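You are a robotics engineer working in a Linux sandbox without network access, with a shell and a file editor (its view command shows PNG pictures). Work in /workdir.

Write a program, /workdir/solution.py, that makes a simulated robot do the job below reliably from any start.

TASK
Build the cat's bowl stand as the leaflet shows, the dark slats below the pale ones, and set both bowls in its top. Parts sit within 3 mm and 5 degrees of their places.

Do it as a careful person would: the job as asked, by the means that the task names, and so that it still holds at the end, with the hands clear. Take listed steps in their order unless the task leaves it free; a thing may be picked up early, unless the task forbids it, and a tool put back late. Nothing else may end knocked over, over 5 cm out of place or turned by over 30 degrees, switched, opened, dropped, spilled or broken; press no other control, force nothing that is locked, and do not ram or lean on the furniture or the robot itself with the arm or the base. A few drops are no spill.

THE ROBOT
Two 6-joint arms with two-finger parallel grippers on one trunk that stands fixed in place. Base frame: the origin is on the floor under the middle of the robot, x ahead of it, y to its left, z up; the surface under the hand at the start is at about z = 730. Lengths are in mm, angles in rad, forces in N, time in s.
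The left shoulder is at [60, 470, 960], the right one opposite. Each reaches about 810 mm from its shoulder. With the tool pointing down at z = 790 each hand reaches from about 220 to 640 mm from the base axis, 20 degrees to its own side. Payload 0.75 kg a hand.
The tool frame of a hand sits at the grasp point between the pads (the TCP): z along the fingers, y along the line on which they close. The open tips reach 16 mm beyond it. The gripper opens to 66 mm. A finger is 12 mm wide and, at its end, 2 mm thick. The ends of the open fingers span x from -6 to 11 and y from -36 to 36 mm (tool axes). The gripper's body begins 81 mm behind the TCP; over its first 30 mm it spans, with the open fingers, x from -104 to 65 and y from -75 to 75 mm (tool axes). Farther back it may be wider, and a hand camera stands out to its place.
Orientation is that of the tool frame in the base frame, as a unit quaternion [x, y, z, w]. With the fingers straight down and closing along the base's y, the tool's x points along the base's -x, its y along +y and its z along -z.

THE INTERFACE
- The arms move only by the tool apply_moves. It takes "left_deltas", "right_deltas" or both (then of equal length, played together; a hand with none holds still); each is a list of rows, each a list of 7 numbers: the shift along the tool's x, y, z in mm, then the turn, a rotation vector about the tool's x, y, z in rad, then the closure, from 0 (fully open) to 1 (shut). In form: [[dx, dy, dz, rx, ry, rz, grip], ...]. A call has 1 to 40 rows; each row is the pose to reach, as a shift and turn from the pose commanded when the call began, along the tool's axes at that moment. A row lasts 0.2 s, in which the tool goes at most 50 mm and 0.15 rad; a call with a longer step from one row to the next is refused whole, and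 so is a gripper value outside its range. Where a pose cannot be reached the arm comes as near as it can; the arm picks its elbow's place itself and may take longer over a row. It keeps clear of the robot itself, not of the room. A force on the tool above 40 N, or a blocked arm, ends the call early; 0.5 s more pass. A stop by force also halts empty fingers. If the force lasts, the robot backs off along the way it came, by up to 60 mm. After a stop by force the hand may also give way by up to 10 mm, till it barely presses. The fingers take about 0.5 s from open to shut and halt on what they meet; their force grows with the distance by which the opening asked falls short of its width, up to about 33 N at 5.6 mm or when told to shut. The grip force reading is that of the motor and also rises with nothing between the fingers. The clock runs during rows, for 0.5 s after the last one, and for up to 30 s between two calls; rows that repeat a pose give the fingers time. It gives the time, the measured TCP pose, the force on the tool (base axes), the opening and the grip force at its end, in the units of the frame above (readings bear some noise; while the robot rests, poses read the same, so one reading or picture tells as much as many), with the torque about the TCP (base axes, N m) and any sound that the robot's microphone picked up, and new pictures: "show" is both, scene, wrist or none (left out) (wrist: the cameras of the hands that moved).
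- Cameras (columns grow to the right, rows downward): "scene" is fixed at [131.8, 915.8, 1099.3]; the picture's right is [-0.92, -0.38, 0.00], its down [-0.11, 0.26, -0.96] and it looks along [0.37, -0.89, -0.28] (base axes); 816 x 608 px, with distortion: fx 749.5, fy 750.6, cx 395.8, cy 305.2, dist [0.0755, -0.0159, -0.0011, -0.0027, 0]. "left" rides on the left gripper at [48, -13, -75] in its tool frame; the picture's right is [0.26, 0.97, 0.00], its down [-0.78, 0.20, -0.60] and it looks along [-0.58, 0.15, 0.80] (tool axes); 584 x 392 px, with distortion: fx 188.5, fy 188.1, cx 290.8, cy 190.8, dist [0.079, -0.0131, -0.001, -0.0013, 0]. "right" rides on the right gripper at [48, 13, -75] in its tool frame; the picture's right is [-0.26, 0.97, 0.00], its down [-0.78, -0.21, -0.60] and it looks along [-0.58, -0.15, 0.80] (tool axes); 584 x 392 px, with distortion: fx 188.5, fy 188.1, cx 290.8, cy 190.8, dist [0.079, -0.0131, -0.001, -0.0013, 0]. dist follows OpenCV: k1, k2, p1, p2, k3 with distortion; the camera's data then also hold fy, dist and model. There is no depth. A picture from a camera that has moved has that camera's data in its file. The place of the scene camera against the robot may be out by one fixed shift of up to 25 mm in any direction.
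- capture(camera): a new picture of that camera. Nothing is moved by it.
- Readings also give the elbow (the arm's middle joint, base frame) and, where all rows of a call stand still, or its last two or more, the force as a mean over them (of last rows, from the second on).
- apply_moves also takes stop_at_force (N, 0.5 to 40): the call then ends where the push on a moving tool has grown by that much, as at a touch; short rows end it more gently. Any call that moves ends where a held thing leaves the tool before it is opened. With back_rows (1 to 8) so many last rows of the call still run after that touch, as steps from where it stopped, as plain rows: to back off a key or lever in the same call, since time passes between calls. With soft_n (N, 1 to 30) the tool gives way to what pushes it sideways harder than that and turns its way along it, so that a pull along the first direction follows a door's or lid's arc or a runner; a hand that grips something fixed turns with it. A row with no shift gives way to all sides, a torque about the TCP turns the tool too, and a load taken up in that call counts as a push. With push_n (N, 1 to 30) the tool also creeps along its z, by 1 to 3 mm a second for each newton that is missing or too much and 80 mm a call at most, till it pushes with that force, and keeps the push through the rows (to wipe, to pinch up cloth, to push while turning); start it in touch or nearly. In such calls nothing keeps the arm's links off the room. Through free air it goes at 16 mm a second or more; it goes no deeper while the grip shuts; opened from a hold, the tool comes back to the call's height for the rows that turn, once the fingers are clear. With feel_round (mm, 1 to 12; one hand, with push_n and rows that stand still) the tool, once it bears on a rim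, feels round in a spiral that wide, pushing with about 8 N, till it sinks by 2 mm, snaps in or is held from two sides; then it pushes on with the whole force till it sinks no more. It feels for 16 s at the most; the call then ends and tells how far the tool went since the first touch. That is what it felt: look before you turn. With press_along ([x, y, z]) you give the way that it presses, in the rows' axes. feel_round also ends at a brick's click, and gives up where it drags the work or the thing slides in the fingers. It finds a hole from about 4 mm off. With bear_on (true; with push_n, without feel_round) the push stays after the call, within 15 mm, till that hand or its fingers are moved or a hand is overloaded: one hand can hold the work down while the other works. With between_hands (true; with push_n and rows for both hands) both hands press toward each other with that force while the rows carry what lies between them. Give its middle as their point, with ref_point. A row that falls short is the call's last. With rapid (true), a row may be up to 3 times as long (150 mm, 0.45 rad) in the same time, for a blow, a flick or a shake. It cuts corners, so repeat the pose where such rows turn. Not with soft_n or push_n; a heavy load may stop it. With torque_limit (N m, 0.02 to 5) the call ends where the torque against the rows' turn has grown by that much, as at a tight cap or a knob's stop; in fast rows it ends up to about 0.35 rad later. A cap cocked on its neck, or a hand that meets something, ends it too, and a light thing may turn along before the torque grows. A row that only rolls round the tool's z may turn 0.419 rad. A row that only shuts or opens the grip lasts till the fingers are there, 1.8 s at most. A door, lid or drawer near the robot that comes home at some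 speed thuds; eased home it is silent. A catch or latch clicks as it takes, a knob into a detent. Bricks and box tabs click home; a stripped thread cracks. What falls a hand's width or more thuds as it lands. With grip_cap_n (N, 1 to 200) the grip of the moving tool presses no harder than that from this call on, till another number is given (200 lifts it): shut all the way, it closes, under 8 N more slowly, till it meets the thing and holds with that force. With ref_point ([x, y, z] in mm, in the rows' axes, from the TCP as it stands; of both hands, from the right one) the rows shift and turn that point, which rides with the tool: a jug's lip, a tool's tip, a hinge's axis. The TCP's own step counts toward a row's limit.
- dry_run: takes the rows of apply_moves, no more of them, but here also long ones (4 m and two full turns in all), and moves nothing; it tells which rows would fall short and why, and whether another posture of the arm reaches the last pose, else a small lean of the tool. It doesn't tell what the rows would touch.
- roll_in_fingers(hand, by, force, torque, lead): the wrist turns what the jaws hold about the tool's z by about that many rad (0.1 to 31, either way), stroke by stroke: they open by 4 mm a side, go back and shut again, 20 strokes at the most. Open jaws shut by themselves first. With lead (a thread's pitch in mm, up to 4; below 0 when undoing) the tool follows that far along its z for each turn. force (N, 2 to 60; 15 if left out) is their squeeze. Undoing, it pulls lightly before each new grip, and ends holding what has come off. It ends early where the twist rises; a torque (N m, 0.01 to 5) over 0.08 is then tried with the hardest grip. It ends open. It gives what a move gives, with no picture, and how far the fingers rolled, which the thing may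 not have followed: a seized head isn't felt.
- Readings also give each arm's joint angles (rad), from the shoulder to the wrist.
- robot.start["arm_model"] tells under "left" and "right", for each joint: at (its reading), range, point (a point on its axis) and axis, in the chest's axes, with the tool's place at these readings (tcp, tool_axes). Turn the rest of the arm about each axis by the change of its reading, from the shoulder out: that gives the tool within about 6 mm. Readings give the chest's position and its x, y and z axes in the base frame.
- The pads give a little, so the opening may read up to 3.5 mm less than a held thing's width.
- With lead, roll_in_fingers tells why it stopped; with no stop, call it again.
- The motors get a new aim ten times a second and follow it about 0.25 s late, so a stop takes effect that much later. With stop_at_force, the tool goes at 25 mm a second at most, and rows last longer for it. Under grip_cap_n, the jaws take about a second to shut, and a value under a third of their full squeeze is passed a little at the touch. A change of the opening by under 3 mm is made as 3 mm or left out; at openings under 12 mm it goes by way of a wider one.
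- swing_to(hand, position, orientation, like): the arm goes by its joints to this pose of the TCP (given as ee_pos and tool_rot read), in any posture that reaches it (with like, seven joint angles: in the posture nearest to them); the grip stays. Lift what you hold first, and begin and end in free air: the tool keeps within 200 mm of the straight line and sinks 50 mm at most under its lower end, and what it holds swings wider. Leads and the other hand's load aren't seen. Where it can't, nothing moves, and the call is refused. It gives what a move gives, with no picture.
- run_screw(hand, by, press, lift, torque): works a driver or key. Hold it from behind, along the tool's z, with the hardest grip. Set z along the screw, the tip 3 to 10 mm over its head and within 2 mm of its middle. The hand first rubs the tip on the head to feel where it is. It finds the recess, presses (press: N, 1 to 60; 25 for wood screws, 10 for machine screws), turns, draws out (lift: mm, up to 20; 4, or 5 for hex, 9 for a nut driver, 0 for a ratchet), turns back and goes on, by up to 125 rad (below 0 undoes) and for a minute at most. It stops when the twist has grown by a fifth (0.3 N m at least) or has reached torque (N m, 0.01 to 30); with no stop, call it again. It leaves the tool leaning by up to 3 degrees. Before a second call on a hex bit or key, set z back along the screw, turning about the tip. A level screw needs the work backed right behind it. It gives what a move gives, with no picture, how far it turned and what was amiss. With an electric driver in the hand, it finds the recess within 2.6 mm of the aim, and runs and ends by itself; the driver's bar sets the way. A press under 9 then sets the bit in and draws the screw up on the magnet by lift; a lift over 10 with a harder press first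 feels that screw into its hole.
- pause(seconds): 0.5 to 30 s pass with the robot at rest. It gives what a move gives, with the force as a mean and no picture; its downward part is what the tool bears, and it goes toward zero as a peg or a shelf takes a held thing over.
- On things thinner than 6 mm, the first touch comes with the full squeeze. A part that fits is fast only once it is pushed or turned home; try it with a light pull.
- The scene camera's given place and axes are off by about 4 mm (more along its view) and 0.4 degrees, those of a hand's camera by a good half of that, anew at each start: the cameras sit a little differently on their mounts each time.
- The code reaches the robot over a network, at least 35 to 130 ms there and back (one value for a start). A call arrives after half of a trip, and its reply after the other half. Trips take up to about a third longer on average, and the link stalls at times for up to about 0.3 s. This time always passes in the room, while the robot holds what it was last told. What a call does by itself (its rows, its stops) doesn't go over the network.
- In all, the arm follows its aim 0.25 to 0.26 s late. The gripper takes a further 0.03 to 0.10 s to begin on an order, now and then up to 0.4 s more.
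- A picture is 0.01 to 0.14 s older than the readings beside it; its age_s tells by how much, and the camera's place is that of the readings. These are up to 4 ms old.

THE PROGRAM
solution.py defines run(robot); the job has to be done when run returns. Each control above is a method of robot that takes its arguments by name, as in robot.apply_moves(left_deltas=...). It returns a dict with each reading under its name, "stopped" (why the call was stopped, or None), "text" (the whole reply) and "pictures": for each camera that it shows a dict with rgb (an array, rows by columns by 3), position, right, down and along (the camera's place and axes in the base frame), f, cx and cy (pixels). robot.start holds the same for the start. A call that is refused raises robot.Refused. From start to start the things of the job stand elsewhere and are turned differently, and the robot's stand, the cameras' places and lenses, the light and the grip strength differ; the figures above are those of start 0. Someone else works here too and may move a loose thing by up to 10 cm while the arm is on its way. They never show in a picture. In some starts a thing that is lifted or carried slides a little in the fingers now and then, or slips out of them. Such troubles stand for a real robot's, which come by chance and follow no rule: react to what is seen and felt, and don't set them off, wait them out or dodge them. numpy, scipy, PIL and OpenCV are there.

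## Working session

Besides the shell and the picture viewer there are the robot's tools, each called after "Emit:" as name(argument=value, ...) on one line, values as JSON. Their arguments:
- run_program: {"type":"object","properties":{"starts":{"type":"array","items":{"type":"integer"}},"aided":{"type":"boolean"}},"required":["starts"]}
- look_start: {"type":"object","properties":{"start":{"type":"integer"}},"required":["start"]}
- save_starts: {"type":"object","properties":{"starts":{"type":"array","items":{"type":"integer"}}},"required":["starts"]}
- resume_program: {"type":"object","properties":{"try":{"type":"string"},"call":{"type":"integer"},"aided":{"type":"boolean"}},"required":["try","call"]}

Start 0 reads:
time: 0.0
left_ee_pos: [335.8, 106.8, 1005.1]
left_tool_rot: [0.002, 1.0, 0.006, -0.006]
left_wrist_force: [-0.1, -0.6, 0.3]
left_moment: [-0.03, 0.02, 0.04]
left_opening: 65.9
left_grip_force: 0.1
left_joint angles: [0.922, 0.354, 0.0, 1.269, 0.002, 1.536, 0.915]
left_elbow: [156.9, 343.0, 1220.9]
right_ee_pos: [324.1, -138.5, 1009.0]
right_tool_rot: [-0.002, 1.0, -0.005, -0.005]
right_wrist_force: [-1.3, -0.2, -0.3]
right_moment: [0.04, -0.03, 0.01]
right_opening: 65.9
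right_grip_force: 0.2
right_joint angles: [0.897, 0.237, 0.0, 1.431, 0.002, 1.491, 0.894]
right_elbow: [140.2, -370.0, 1238.2]
chest position: [-0.1, 0.1, 960.0]
chest axes: [[1.0, 0.0, 0.0], [0.0, 1.0, 0.0], [0.0, 0.0, 1.0]]
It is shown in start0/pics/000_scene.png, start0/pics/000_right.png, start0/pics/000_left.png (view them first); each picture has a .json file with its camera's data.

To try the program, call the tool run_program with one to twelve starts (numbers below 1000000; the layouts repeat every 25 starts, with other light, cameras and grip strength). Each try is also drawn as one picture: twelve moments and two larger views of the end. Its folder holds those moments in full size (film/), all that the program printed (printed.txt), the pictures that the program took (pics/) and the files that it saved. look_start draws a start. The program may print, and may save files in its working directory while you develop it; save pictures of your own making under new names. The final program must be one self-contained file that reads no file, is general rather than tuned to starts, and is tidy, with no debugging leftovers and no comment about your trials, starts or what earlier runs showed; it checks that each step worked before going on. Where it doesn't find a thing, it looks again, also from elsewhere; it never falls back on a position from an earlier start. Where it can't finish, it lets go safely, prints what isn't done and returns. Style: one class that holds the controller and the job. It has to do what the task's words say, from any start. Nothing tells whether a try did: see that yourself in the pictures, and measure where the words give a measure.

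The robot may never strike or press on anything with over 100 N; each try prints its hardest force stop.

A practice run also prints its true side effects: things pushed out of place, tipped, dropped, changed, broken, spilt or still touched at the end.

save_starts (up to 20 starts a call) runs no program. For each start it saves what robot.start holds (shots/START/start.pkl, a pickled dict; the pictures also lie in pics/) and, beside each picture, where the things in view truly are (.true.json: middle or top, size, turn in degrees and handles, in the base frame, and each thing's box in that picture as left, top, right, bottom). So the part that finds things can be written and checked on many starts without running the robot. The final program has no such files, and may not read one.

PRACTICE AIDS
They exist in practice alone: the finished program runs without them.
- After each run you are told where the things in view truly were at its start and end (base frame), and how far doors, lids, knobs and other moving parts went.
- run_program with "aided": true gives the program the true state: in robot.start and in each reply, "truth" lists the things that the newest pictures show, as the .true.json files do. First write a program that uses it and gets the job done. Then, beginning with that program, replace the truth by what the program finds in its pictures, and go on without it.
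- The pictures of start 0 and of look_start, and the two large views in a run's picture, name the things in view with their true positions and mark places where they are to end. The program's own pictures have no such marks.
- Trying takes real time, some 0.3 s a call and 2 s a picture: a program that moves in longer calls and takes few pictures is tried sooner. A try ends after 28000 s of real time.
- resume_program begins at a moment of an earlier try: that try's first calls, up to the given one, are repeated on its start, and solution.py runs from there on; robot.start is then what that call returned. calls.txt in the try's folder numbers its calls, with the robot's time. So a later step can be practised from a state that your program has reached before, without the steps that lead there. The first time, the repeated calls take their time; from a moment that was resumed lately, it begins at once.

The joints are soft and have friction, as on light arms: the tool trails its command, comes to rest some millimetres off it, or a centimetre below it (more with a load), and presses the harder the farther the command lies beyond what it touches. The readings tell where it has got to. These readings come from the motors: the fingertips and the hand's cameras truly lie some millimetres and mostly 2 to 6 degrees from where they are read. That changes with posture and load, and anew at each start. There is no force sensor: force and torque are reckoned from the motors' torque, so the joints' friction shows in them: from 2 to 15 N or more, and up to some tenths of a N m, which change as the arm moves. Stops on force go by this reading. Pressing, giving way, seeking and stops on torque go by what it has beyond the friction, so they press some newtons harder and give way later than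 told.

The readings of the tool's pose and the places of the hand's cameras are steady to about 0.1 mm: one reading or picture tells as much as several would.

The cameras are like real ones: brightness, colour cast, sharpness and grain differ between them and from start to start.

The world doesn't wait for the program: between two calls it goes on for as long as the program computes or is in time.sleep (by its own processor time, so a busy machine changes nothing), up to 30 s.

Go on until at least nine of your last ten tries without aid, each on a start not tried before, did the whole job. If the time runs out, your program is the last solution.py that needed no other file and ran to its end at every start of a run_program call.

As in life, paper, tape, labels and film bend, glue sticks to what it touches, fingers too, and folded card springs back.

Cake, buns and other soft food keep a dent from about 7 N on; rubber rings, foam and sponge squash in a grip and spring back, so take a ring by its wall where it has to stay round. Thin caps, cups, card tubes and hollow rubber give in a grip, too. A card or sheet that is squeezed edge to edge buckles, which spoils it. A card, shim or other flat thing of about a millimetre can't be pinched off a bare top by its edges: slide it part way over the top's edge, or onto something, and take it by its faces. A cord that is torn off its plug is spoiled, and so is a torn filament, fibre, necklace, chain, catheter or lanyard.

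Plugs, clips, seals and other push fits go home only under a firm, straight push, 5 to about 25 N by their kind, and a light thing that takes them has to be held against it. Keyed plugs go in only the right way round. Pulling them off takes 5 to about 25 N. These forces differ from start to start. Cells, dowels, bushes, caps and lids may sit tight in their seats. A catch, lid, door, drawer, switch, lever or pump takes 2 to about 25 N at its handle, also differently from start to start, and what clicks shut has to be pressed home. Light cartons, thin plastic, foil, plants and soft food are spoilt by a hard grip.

```bash
cd /workdir; ls -laR . | head -50; cat start0/pics/*.json; nproc; free -g; python3 -c "import cv2, scipy, numpy; print(cv2.__version__, scipy.__version__, numpy.__version__)"
```

```text
.:
total 16
drwxr-xr-x  4 agent agent 4096 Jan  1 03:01 .
drwxr-xr-x 22 root  root  4096 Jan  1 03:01 ..
drwxr-xr-x  2 agent agent 4096 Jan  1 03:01 pics
drwxr-xr-x  3 agent agent 4096 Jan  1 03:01 start0

./pics:
total 8
drwxr-xr-x 2 agent agent 4096 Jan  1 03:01 .
drwxr-xr-x 4 agent agent 4096 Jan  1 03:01 ..

./start0:
total 12
drwxr-xr-x 3 agent agent 4096 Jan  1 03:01 .
drwxr-xr-x 4 agent agent 4096 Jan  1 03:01 ..
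drwxr-xr-x 2 agent agent 4096 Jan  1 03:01 pics

./start0/pics:
total 1280
drwxr-xr-x 2 agent agent   4096 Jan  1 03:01 .
drwxr-xr-x 3 agent agent   4096 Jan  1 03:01 ..
-rw-r--r-- 1 agent agent    273 Jan  1  1970 000_left.json
-rw-r--r-- 1 agent agent 330123 Jan  1  1970 000_left.png
-rw-r--r-- 1 agent agent    277 Jan  1  1970 000_right.json
-rw-r--r-- 1 agent agent 312833 Jan  1  1970 000_right.png
-rw-r--r-- 1 agent agent    277 Jan  1  1970 000_scene.json
-rw-r--r-- 1 agent agent 639166 Jan  1  1970 000_scene.png
{"position": [288.0, 93.6, 1080.4], "right": [-0.2515, 0.9677, 0.0179], "down": [0.7833, 0.1926, 0.5911], "along": [0.5685, 0.1627, -0.8065], "f": 188.5, "cx": 290.8, "cy": 190.8, "fy": 188.1, "dist": [0.079, -0.0131, -0.001, -0.0013, 0], "model": "radial", "age_s": 0.101}{"position": [277.3, -123.9, 1084.4], "right": [0.2525, 0.9676, -0.0111], "down": [0.7827, -0.1975, 0.5902], "along": [0.5688, -0.1578, -0.8072], "f": 188.5, "cx": 290.8, "cy": 190.8, "fy": 188.1, "dist": [0.079, -0.0131, -0.001, -0.0013, 0], "model": "radial", "age_s": 0.119}{"position": [131.8, 915.8, 1099.3], "right": [-0.9246, -0.3809, 0.0], "down": [-0.1069, 0.2595, -0.9598], "along": [0.3656, -0.8875, -0.2807], "f": 749.5, "cx": 395.8, "cy": 305.2, "fy": 750.6, "dist": [0.0755, -0.0159, -0.0011, -0.0027, 0], "model": "radial", "age_s": 0.113}2
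               total        used        free      shared  buff/cache   available
Mem:               3           0           3           0           0           3
Swap:              0           0           0
4.12.0 1.16.1 2.3.5
```

View /workdir/start0/pics/000_scene.png

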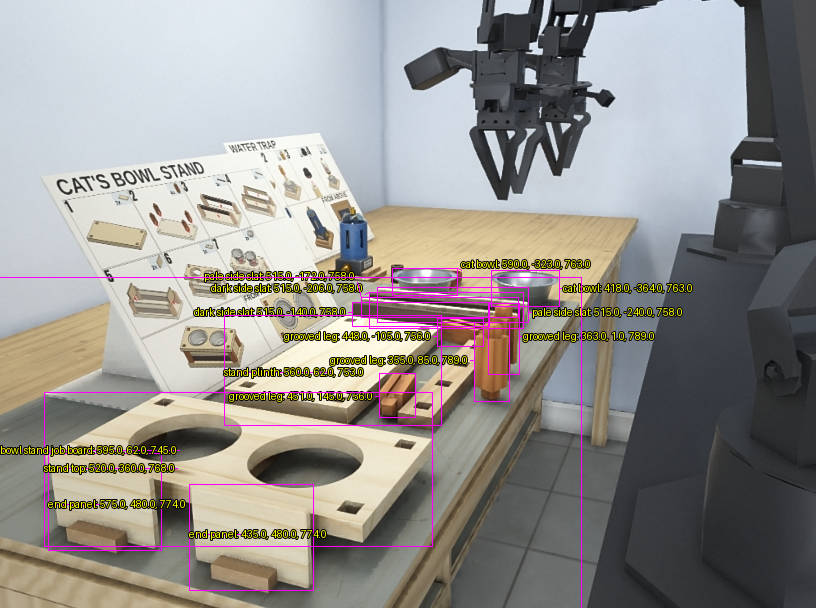

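View /workdir/start0/pics/000_left.png

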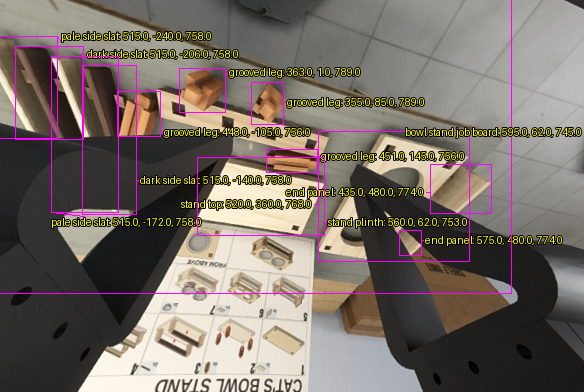

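View /workdir/start0/pics/000_right.png

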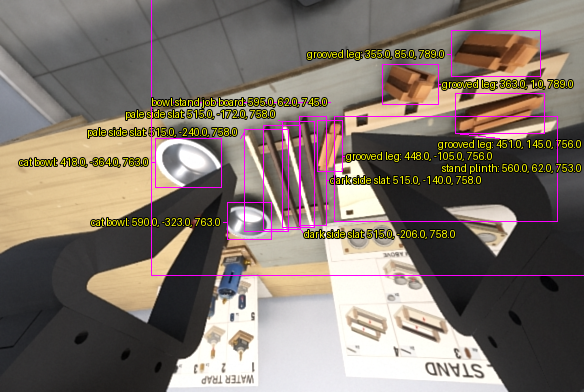

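Emit:
save_starts(starts=[0,1,2,3,4,5,6,7,8,9,10,11])

```text
shots/0: start.pkl, pics/000_scene.true.json, pics/000_right.true.json, pics/000_left.true.json
shots/1: start.pkl, pics/000_scene.true.json, pics/000_right.true.json, pics/000_left.true.json
shots/2: start.pkl, pics/000_scene.true.json, pics/000_right.true.json, pics/000_left.true.json
shots/3: start.pkl, pics/000_scene.true.json, pics/000_right.true.json, pics/000_left.true.json
shots/4: start.pkl, pics/000_scene.true.json, pics/000_right.true.json, pics/000_left.true.json
shots/5: start.pkl, pics/000_scene.true.json, pics/000_right.true.json, pics/000_left.true.json
shots/6: start.pkl, pics/000_scene.true.json, pics/000_right.true.json, pics/000_left.true.json
shots/7: start.pkl, pics/000_scene.true.json, pics/000_right.true.json, pics/000_left.true.json
shots/8: start.pkl, pics/000_scene.true.json, pics/000_right.true.json, pics/000_left.true.json
shots/9: start.pkl, pics/000_scene.true.json, pics/000_right.true.json, pics/000_left.true.json
shots/10: start.pkl, pics/000_scene.true.json, pics/000_right.true.json, pics/000_left.true.json
shots/11: start.pkl, pics/000_scene.true.json, pics/000_right.true.json, pics/000_left.true.json
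```

```bash
cd /workdir; ls shots/0 shots/0/pics; cat shots/0/pics/000_scene.true.json; echo; python3 -c "
import pickle
d=pickle.load(open('shots/0/start.pkl','rb'))
for k,v in d.items():
    if k=='pictures':
        for kk,vv in v.items(): print(kk,{a:(b if a!='rgb' else b.shape) for a,b in vv.items()})
    else: print(k,':',v)
"
```

```text
shots/0:
pics
start.pkl

shots/0/pics:
000_left.json
000_left.png
000_left.true.json
000_right.json
000_right.png
000_right.true.json
000_scene.json
000_scene.png
000_scene.true.json
{"time_s": 0.0, "things": [{"name": "grooved leg", "centre": [363.0, 1.0, 789.0], "size": [28.0, 28.0, 94.0], "yaw": 160.0, "tilt": 0, "foot_top_z": [742.0, 836.0], "box": [488, 303, 519, 374]}, {"name": "grooved leg", "centre": [451.0, 145.0, 756.0], "size": [28.0, 28.0, 94.0], "yaw": -173.0, "tilt": 90, "foot_top_z": [742.0, 770.0], "box": [379, 373, 415, 417]}, {"name": "grooved leg", "centre": [355.0, 85.0, 789.0], "size": [28.0, 28.0, 94.0], "yaw": -116.0, "tilt": 0, "foot_top_z": [742.0, 836.0], "box": [474, 322, 509, 401]}, {"name": "grooved leg", "centre": [448.0, -105.0, 756.0], "size": [28.0, 28.0, 94.0], "yaw": 70.0, "tilt": 90, "foot_top_z": [742.0, 770.0], "box": [437, 318, 483, 346]}, {"name": "dark side slat", "centre": [515.0, -140.0, 758.0], "size": [261.0, 8.0, 32.0], "yaw": 0.0, "tilt": 11, "foot_top_z": [742.0, 774.0], "box": [352, 302, 489, 326]}, {"name": "dark side slat", "centre": [515.0, -206.0, 758.0], "size": [261.0, 8.0, 32.0], "yaw": 0.0, "tilt": 0, "foot_top_z": [742.0, 774.0], "box": [369, 292, 523, 328]}, {"name": "pale side slat", "centre": [515.0, -172.0, 758.0], "size": [261.0, 8.0, 32.0], "yaw": 0.0, "tilt": 0, "foot_top_z": [742.0, 774.0], "box": [361, 297, 518, 317]}, {"name": "pale side slat", "centre": [515.0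, -240.0, 758.0], "size": [261.0, 8.0, 32.0], "yaw": 0.0, "tilt": 0, "foot_top_z": [742.0, 774.0], "box": [377, 287, 528, 322]}, {"name": "end panel", "centre": [435.0, 480.0, 774.0], "size": [101.0, 8.0, 63.0], "yaw": 0.0, "tilt": 0, "foot_top_z": [742.0, 805.0], "box": [189, 484, 313, 590]}, {"name": "end panel", "centre": [575.0, 480.0, 774.0], "size": [101.0, 8.0, 63.0], "yaw": 0.0, "tilt": 0, "foot_top_z": [742.0, 805.0], "box": [48, 453, 161, 550]}, {"name": "stand top", "centre": [520.0, 360.0, 768.0], "size": [320.0, 160.0, 16.0], "yaw": 0.0, "tilt": 0, "foot_top_z": [760.0, 776.0], "box": [44, 392, 432, 546]}, {"name": "cat bowl", "centre": [418.0, -364.0, 763.0], "size": [117.0, 114.0, 43.0], "yaw": -62.0, "tilt": 0, "foot_top_z": [742.0, 785.0], "box": [491, 270, 559, 306]}, {"name": "cat bowl", "centre": [590.0, -323.0, 763.0], "size": [117.0, 114.0, 43.0], "yaw": -90.0, "tilt": 0, "foot_top_z": [742.0, 785.0], "box": [392, 268, 457, 295]}, {"name": "stand plinth", "centre": [560.0, 62.0, 753.0], "size": [320.0, 160.0, 23.0], "yaw": -90.0, "tilt": 0, "foot_top_z": [742.0, 765.0], "box": [224, 315, 441, 425]}, {"name": "bowl stand job board", "centre": [595.0, 62.0, 745.0], "size": [900.0, 540.0, 30.0], "yaw": -90.0, "tilt": 0, "foot_top_z": [730.0, 760.0], "box": [-36, 277, 581, 625]}]}
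stopped : None
text : time: 0.0
left_ee_pos: [335.8, 106.8, 1005.1]
left_tool_rot: [0.002, 1.0, 0.006, -0.006]
left_wrist_force: [-0.1, -0.6, 0.3]
left_moment: [-0.03, 0.02, 0.04]
left_opening: 65.9
left_grip_force: 0.1
left_joint angles: [0.922, 0.354, 0.0, 1.269, 0.002, 1.536, 0.915]
left_elbow: [156.9, 343.0, 1220.9]
right_ee_pos: [324.1, -138.5, 1009.0]
right_tool_rot: [-0.002, 1.0, -0.005, -0.005]
right_wrist_force: [-1.3, -0.2, -0.3]
right_moment: [0.04, -0.03, 0.01]
right_opening: 65.9
right_grip_force: 0.2
right_joint angles: [0.897, 0.237, 0.0, 1.431, 0.002, 1.491, 0.894]
right_elbow: [140.2, -370.0, 1238.2]
chest position: [-0.1, 0.1, 960.0]
chest axes: [[1.0, 0.0, 0.0], [0.0, 1.0, 0.0], [0.0, 0.0, 1.0]]
time : 0.0
left_ee_pos : [335.8, 106.8, 1005.1]
left_tool_rot : [0.002, 1.0, 0.006, -0.006]
left_wrist_force : [-0.1, -0.6, 0.3]
left_moment : [-0.03, 0.02, 0.04]
left_opening : 65.9
left_grip_force : 0.1
left_joint angles : [0.922, 0.354, 0.0, 1.269, 0.002, 1.536, 0.915]
left_elbow : [156.9, 343.0, 1220.9]
right_ee_pos : [324.1, -138.5, 1009.0]
right_tool_rot : [-0.002, 1.0, -0.005, -0.005]
right_wrist_force : [-1.3, -0.2, -0.3]
right_moment : [0.04, -0.03, 0.01]
right_opening : 65.9
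right_grip_force : 0.2
right_joint angles : [0.897, 0.237, 0.0, 1.431, 0.002, 1.491, 0.894]
right_elbow : [140.2, -370.0, 1238.2]
chest position : [-0.1, 0.1, 960.0]
chest axes : [[1.0, 0.0, 0.0], [0.0, 1.0, 0.0], [0.0, 0.0, 1.0]]
scene {'position': array([ 131.8,  915.8, 1099.3]), 'right': array([-0.9246, -0.3809,  0.    ]), 'down': array([-0.1069,  0.2595, -0.9598]), 'along': array([ 0.3656, -0.8875, -0.2807]), 'f': 749.5, 'cx': 395.8, 'cy': 305.2, 'fy': 750.6, 'dist': array([ 0.0755, -0.0159, -0.0011, -0.0027,  0.    ]), 'model': 'radial', 'age_s': 0.113, 'rgb': (608, 816, 3)}
right {'position': array([ 277.3, -123.9, 1084.4]), 'right': array([ 0.2525,  0.9676, -0.0111]), 'down': array([ 0.7827, -0.1975,  0.5902]), 'along': array([ 0.5688, -0.1578, -0.8072]), 'f': 188.5, 'cx': 290.8, 'cy': 190.8, 'fy': 188.1, 'dist': array([ 0.079 , -0.0131, -0.001 , -0.0013,  0.    ]), 'model': 'radial', 'age_s': 0.119, 'rgb': (392, 584, 3)}
left {'position': array([ 288. ,   93.6, 1080.4]), 'right': array([-0.2515,  0.9677,  0.0179]), 'down': array([0.7833, 0.1926, 0.5911]), 'along': array([ 0.5685,  0.1627, -0.8065]), 'f': 188.5, 'cx': 290.8, 'cy': 190.8, 'fy': 188.1, 'dist': array([ 0.079 , -0.0131, -0.001 , -0.0013,  0.    ]), 'model': 'radial', 'age_s': 0.101, 'rgb': (392, 584, 3)}
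arm_model : {'left': {'at': [0.92066, 0.35395, 0.00017, 1.26955, 0.00175, 1.53589, 0.91543], 'range': [[-3.05433, 3.05433], [-1.81514, 1.22173], [0.0, 0.0], [0.03491, 3.10669], [-3.05433, 3.05433], [-1.8326, 2.19911], [-3.05433, 3.05433]], 'point': [[60.0, 470.0, -48.1], [60.0, 470.0, 0.0], [60.0, 470.0, 0.0], [156.8, 342.8, 260.8], [277.6, 183.8, 250.2], [338.1, 104.3, 244.9], [336.8, 105.7, 140.2]], 'axis': [[0.0, 0.0, -1.0], [0.796, 0.6053, 0.0], [0.0, 0.0, 0.0], [0.796, 0.6053, 0.0], [-0.6044, 0.7949, 0.0527], [0.796, 0.6054, -0.0018], [0.0122, -0.0131, 0.9998]], 'slides': [False, False, False, False, False, False, False], 'tcp': [335.7, 106.9, 45.2], 'tool_axes': [[-0.9999, 0.0044, 0.0115], [0.0045, 0.9999, 0.013], [-0.0114, 0.0131, -0.9998]]}, 'right': {'at': [0.89762, 0.23702, 0.0, 1.43047, 0.00209, 1.48999, 0.89326], 'range': [[-3.05433, 3.05433], [-1.81514, 1.22173], [0.0, 0.0], [0.03491, 3.10669], [-3.05433, 3.05433], [-1.8326, 2.19911], [-3.05433, 3.05433]], 'point': [[60.0, -470.0, -48.1], [60.0, -470.0, 0.0], [60.0, -470.0, 0.0], [140.0, -369.7, 277.6], [264.1, -214.0, 258.3], [326.2, -136.2, 248.7], [325.0, -137.4, 143.9]], 'axis': [[0.0, 0.0, 1.0], [-0.7818, 0.6235, 0.0], [0.0, 0.0, 0.0], [-0.7818, 0.6235, 0.0], [0.6206, 0.7782, -0.0965], [-0.7817, 0.6237, 0.0021], [-0.0116, -0.0112, -0.9999]], 'slides': [False, False, False, False, False, False, False], 'tcp': [324.0, -138.5, 48.9], 'tool_axes': [[-0.9999, -0.0033, 0.0108], [-0.0035, 0.9999, -0.0111], [-0.0108, -0.0112, -0.9999]]}}
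```

Emit:
save_starts(starts=[12,13,14,15,16,17,18,19,20,21,22,23,24])

```text
shots/12: start.pkl, pics/000_scene.true.json, pics/000_right.true.json, pics/000_left.true.json
shots/13: start.pkl, pics/000_scene.true.json, pics/000_right.true.json, pics/000_left.true.json
shots/14: start.pkl, pics/000_scene.true.json, pics/000_right.true.json, pics/000_left.true.json
shots/15: start.pkl, pics/000_scene.true.json, pics/000_right.true.json, pics/000_left.true.json
shots/16: start.pkl, pics/000_scene.true.json, pics/000_right.true.json, pics/000_left.true.json
shots/17: start.pkl, pics/000_scene.true.json, pics/000_right.true.json, pics/000_left.true.json
shots/18: start.pkl, pics/000_scene.true.json, pics/000_right.true.json, pics/000_left.true.json
shots/19: start.pkl, pics/000_scene.true.json, pics/000_right.true.json, pics/000_left.true.json
shots/20: start.pkl, pics/000_scene.true.json, pics/000_right.true.json, pics/000_left.true.json
shots/21: start.pkl, pics/000_scene.true.json, pics/000_right.true.json, pics/000_left.true.json
shots/22: start.pkl, pics/000_scene.true.json, pics/000_right.true.json, pics/000_left.true.json
shots/23: start.pkl, pics/000_scene.true.json, pics/000_right.true.json, pics/000_left.true.json
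shots/24: start.pkl, pics/000_scene.true.json, pics/000_right.true.json, pics/000_left.true.json
```

```bash
cd /workdir; mkdir -p v; python3 -c "
from PIL import Image
im=Image.open('shots/0/pics/000_scene.png')
im.crop((30,130,400,420)).resize((1480,1160),Image.LANCZOS).save('v/leaf.png')
im.crop((200,240,600,450)).resize((1600,840),Image.LANCZOS).save('v/parts.png')
"
```

```text
(no output)
```

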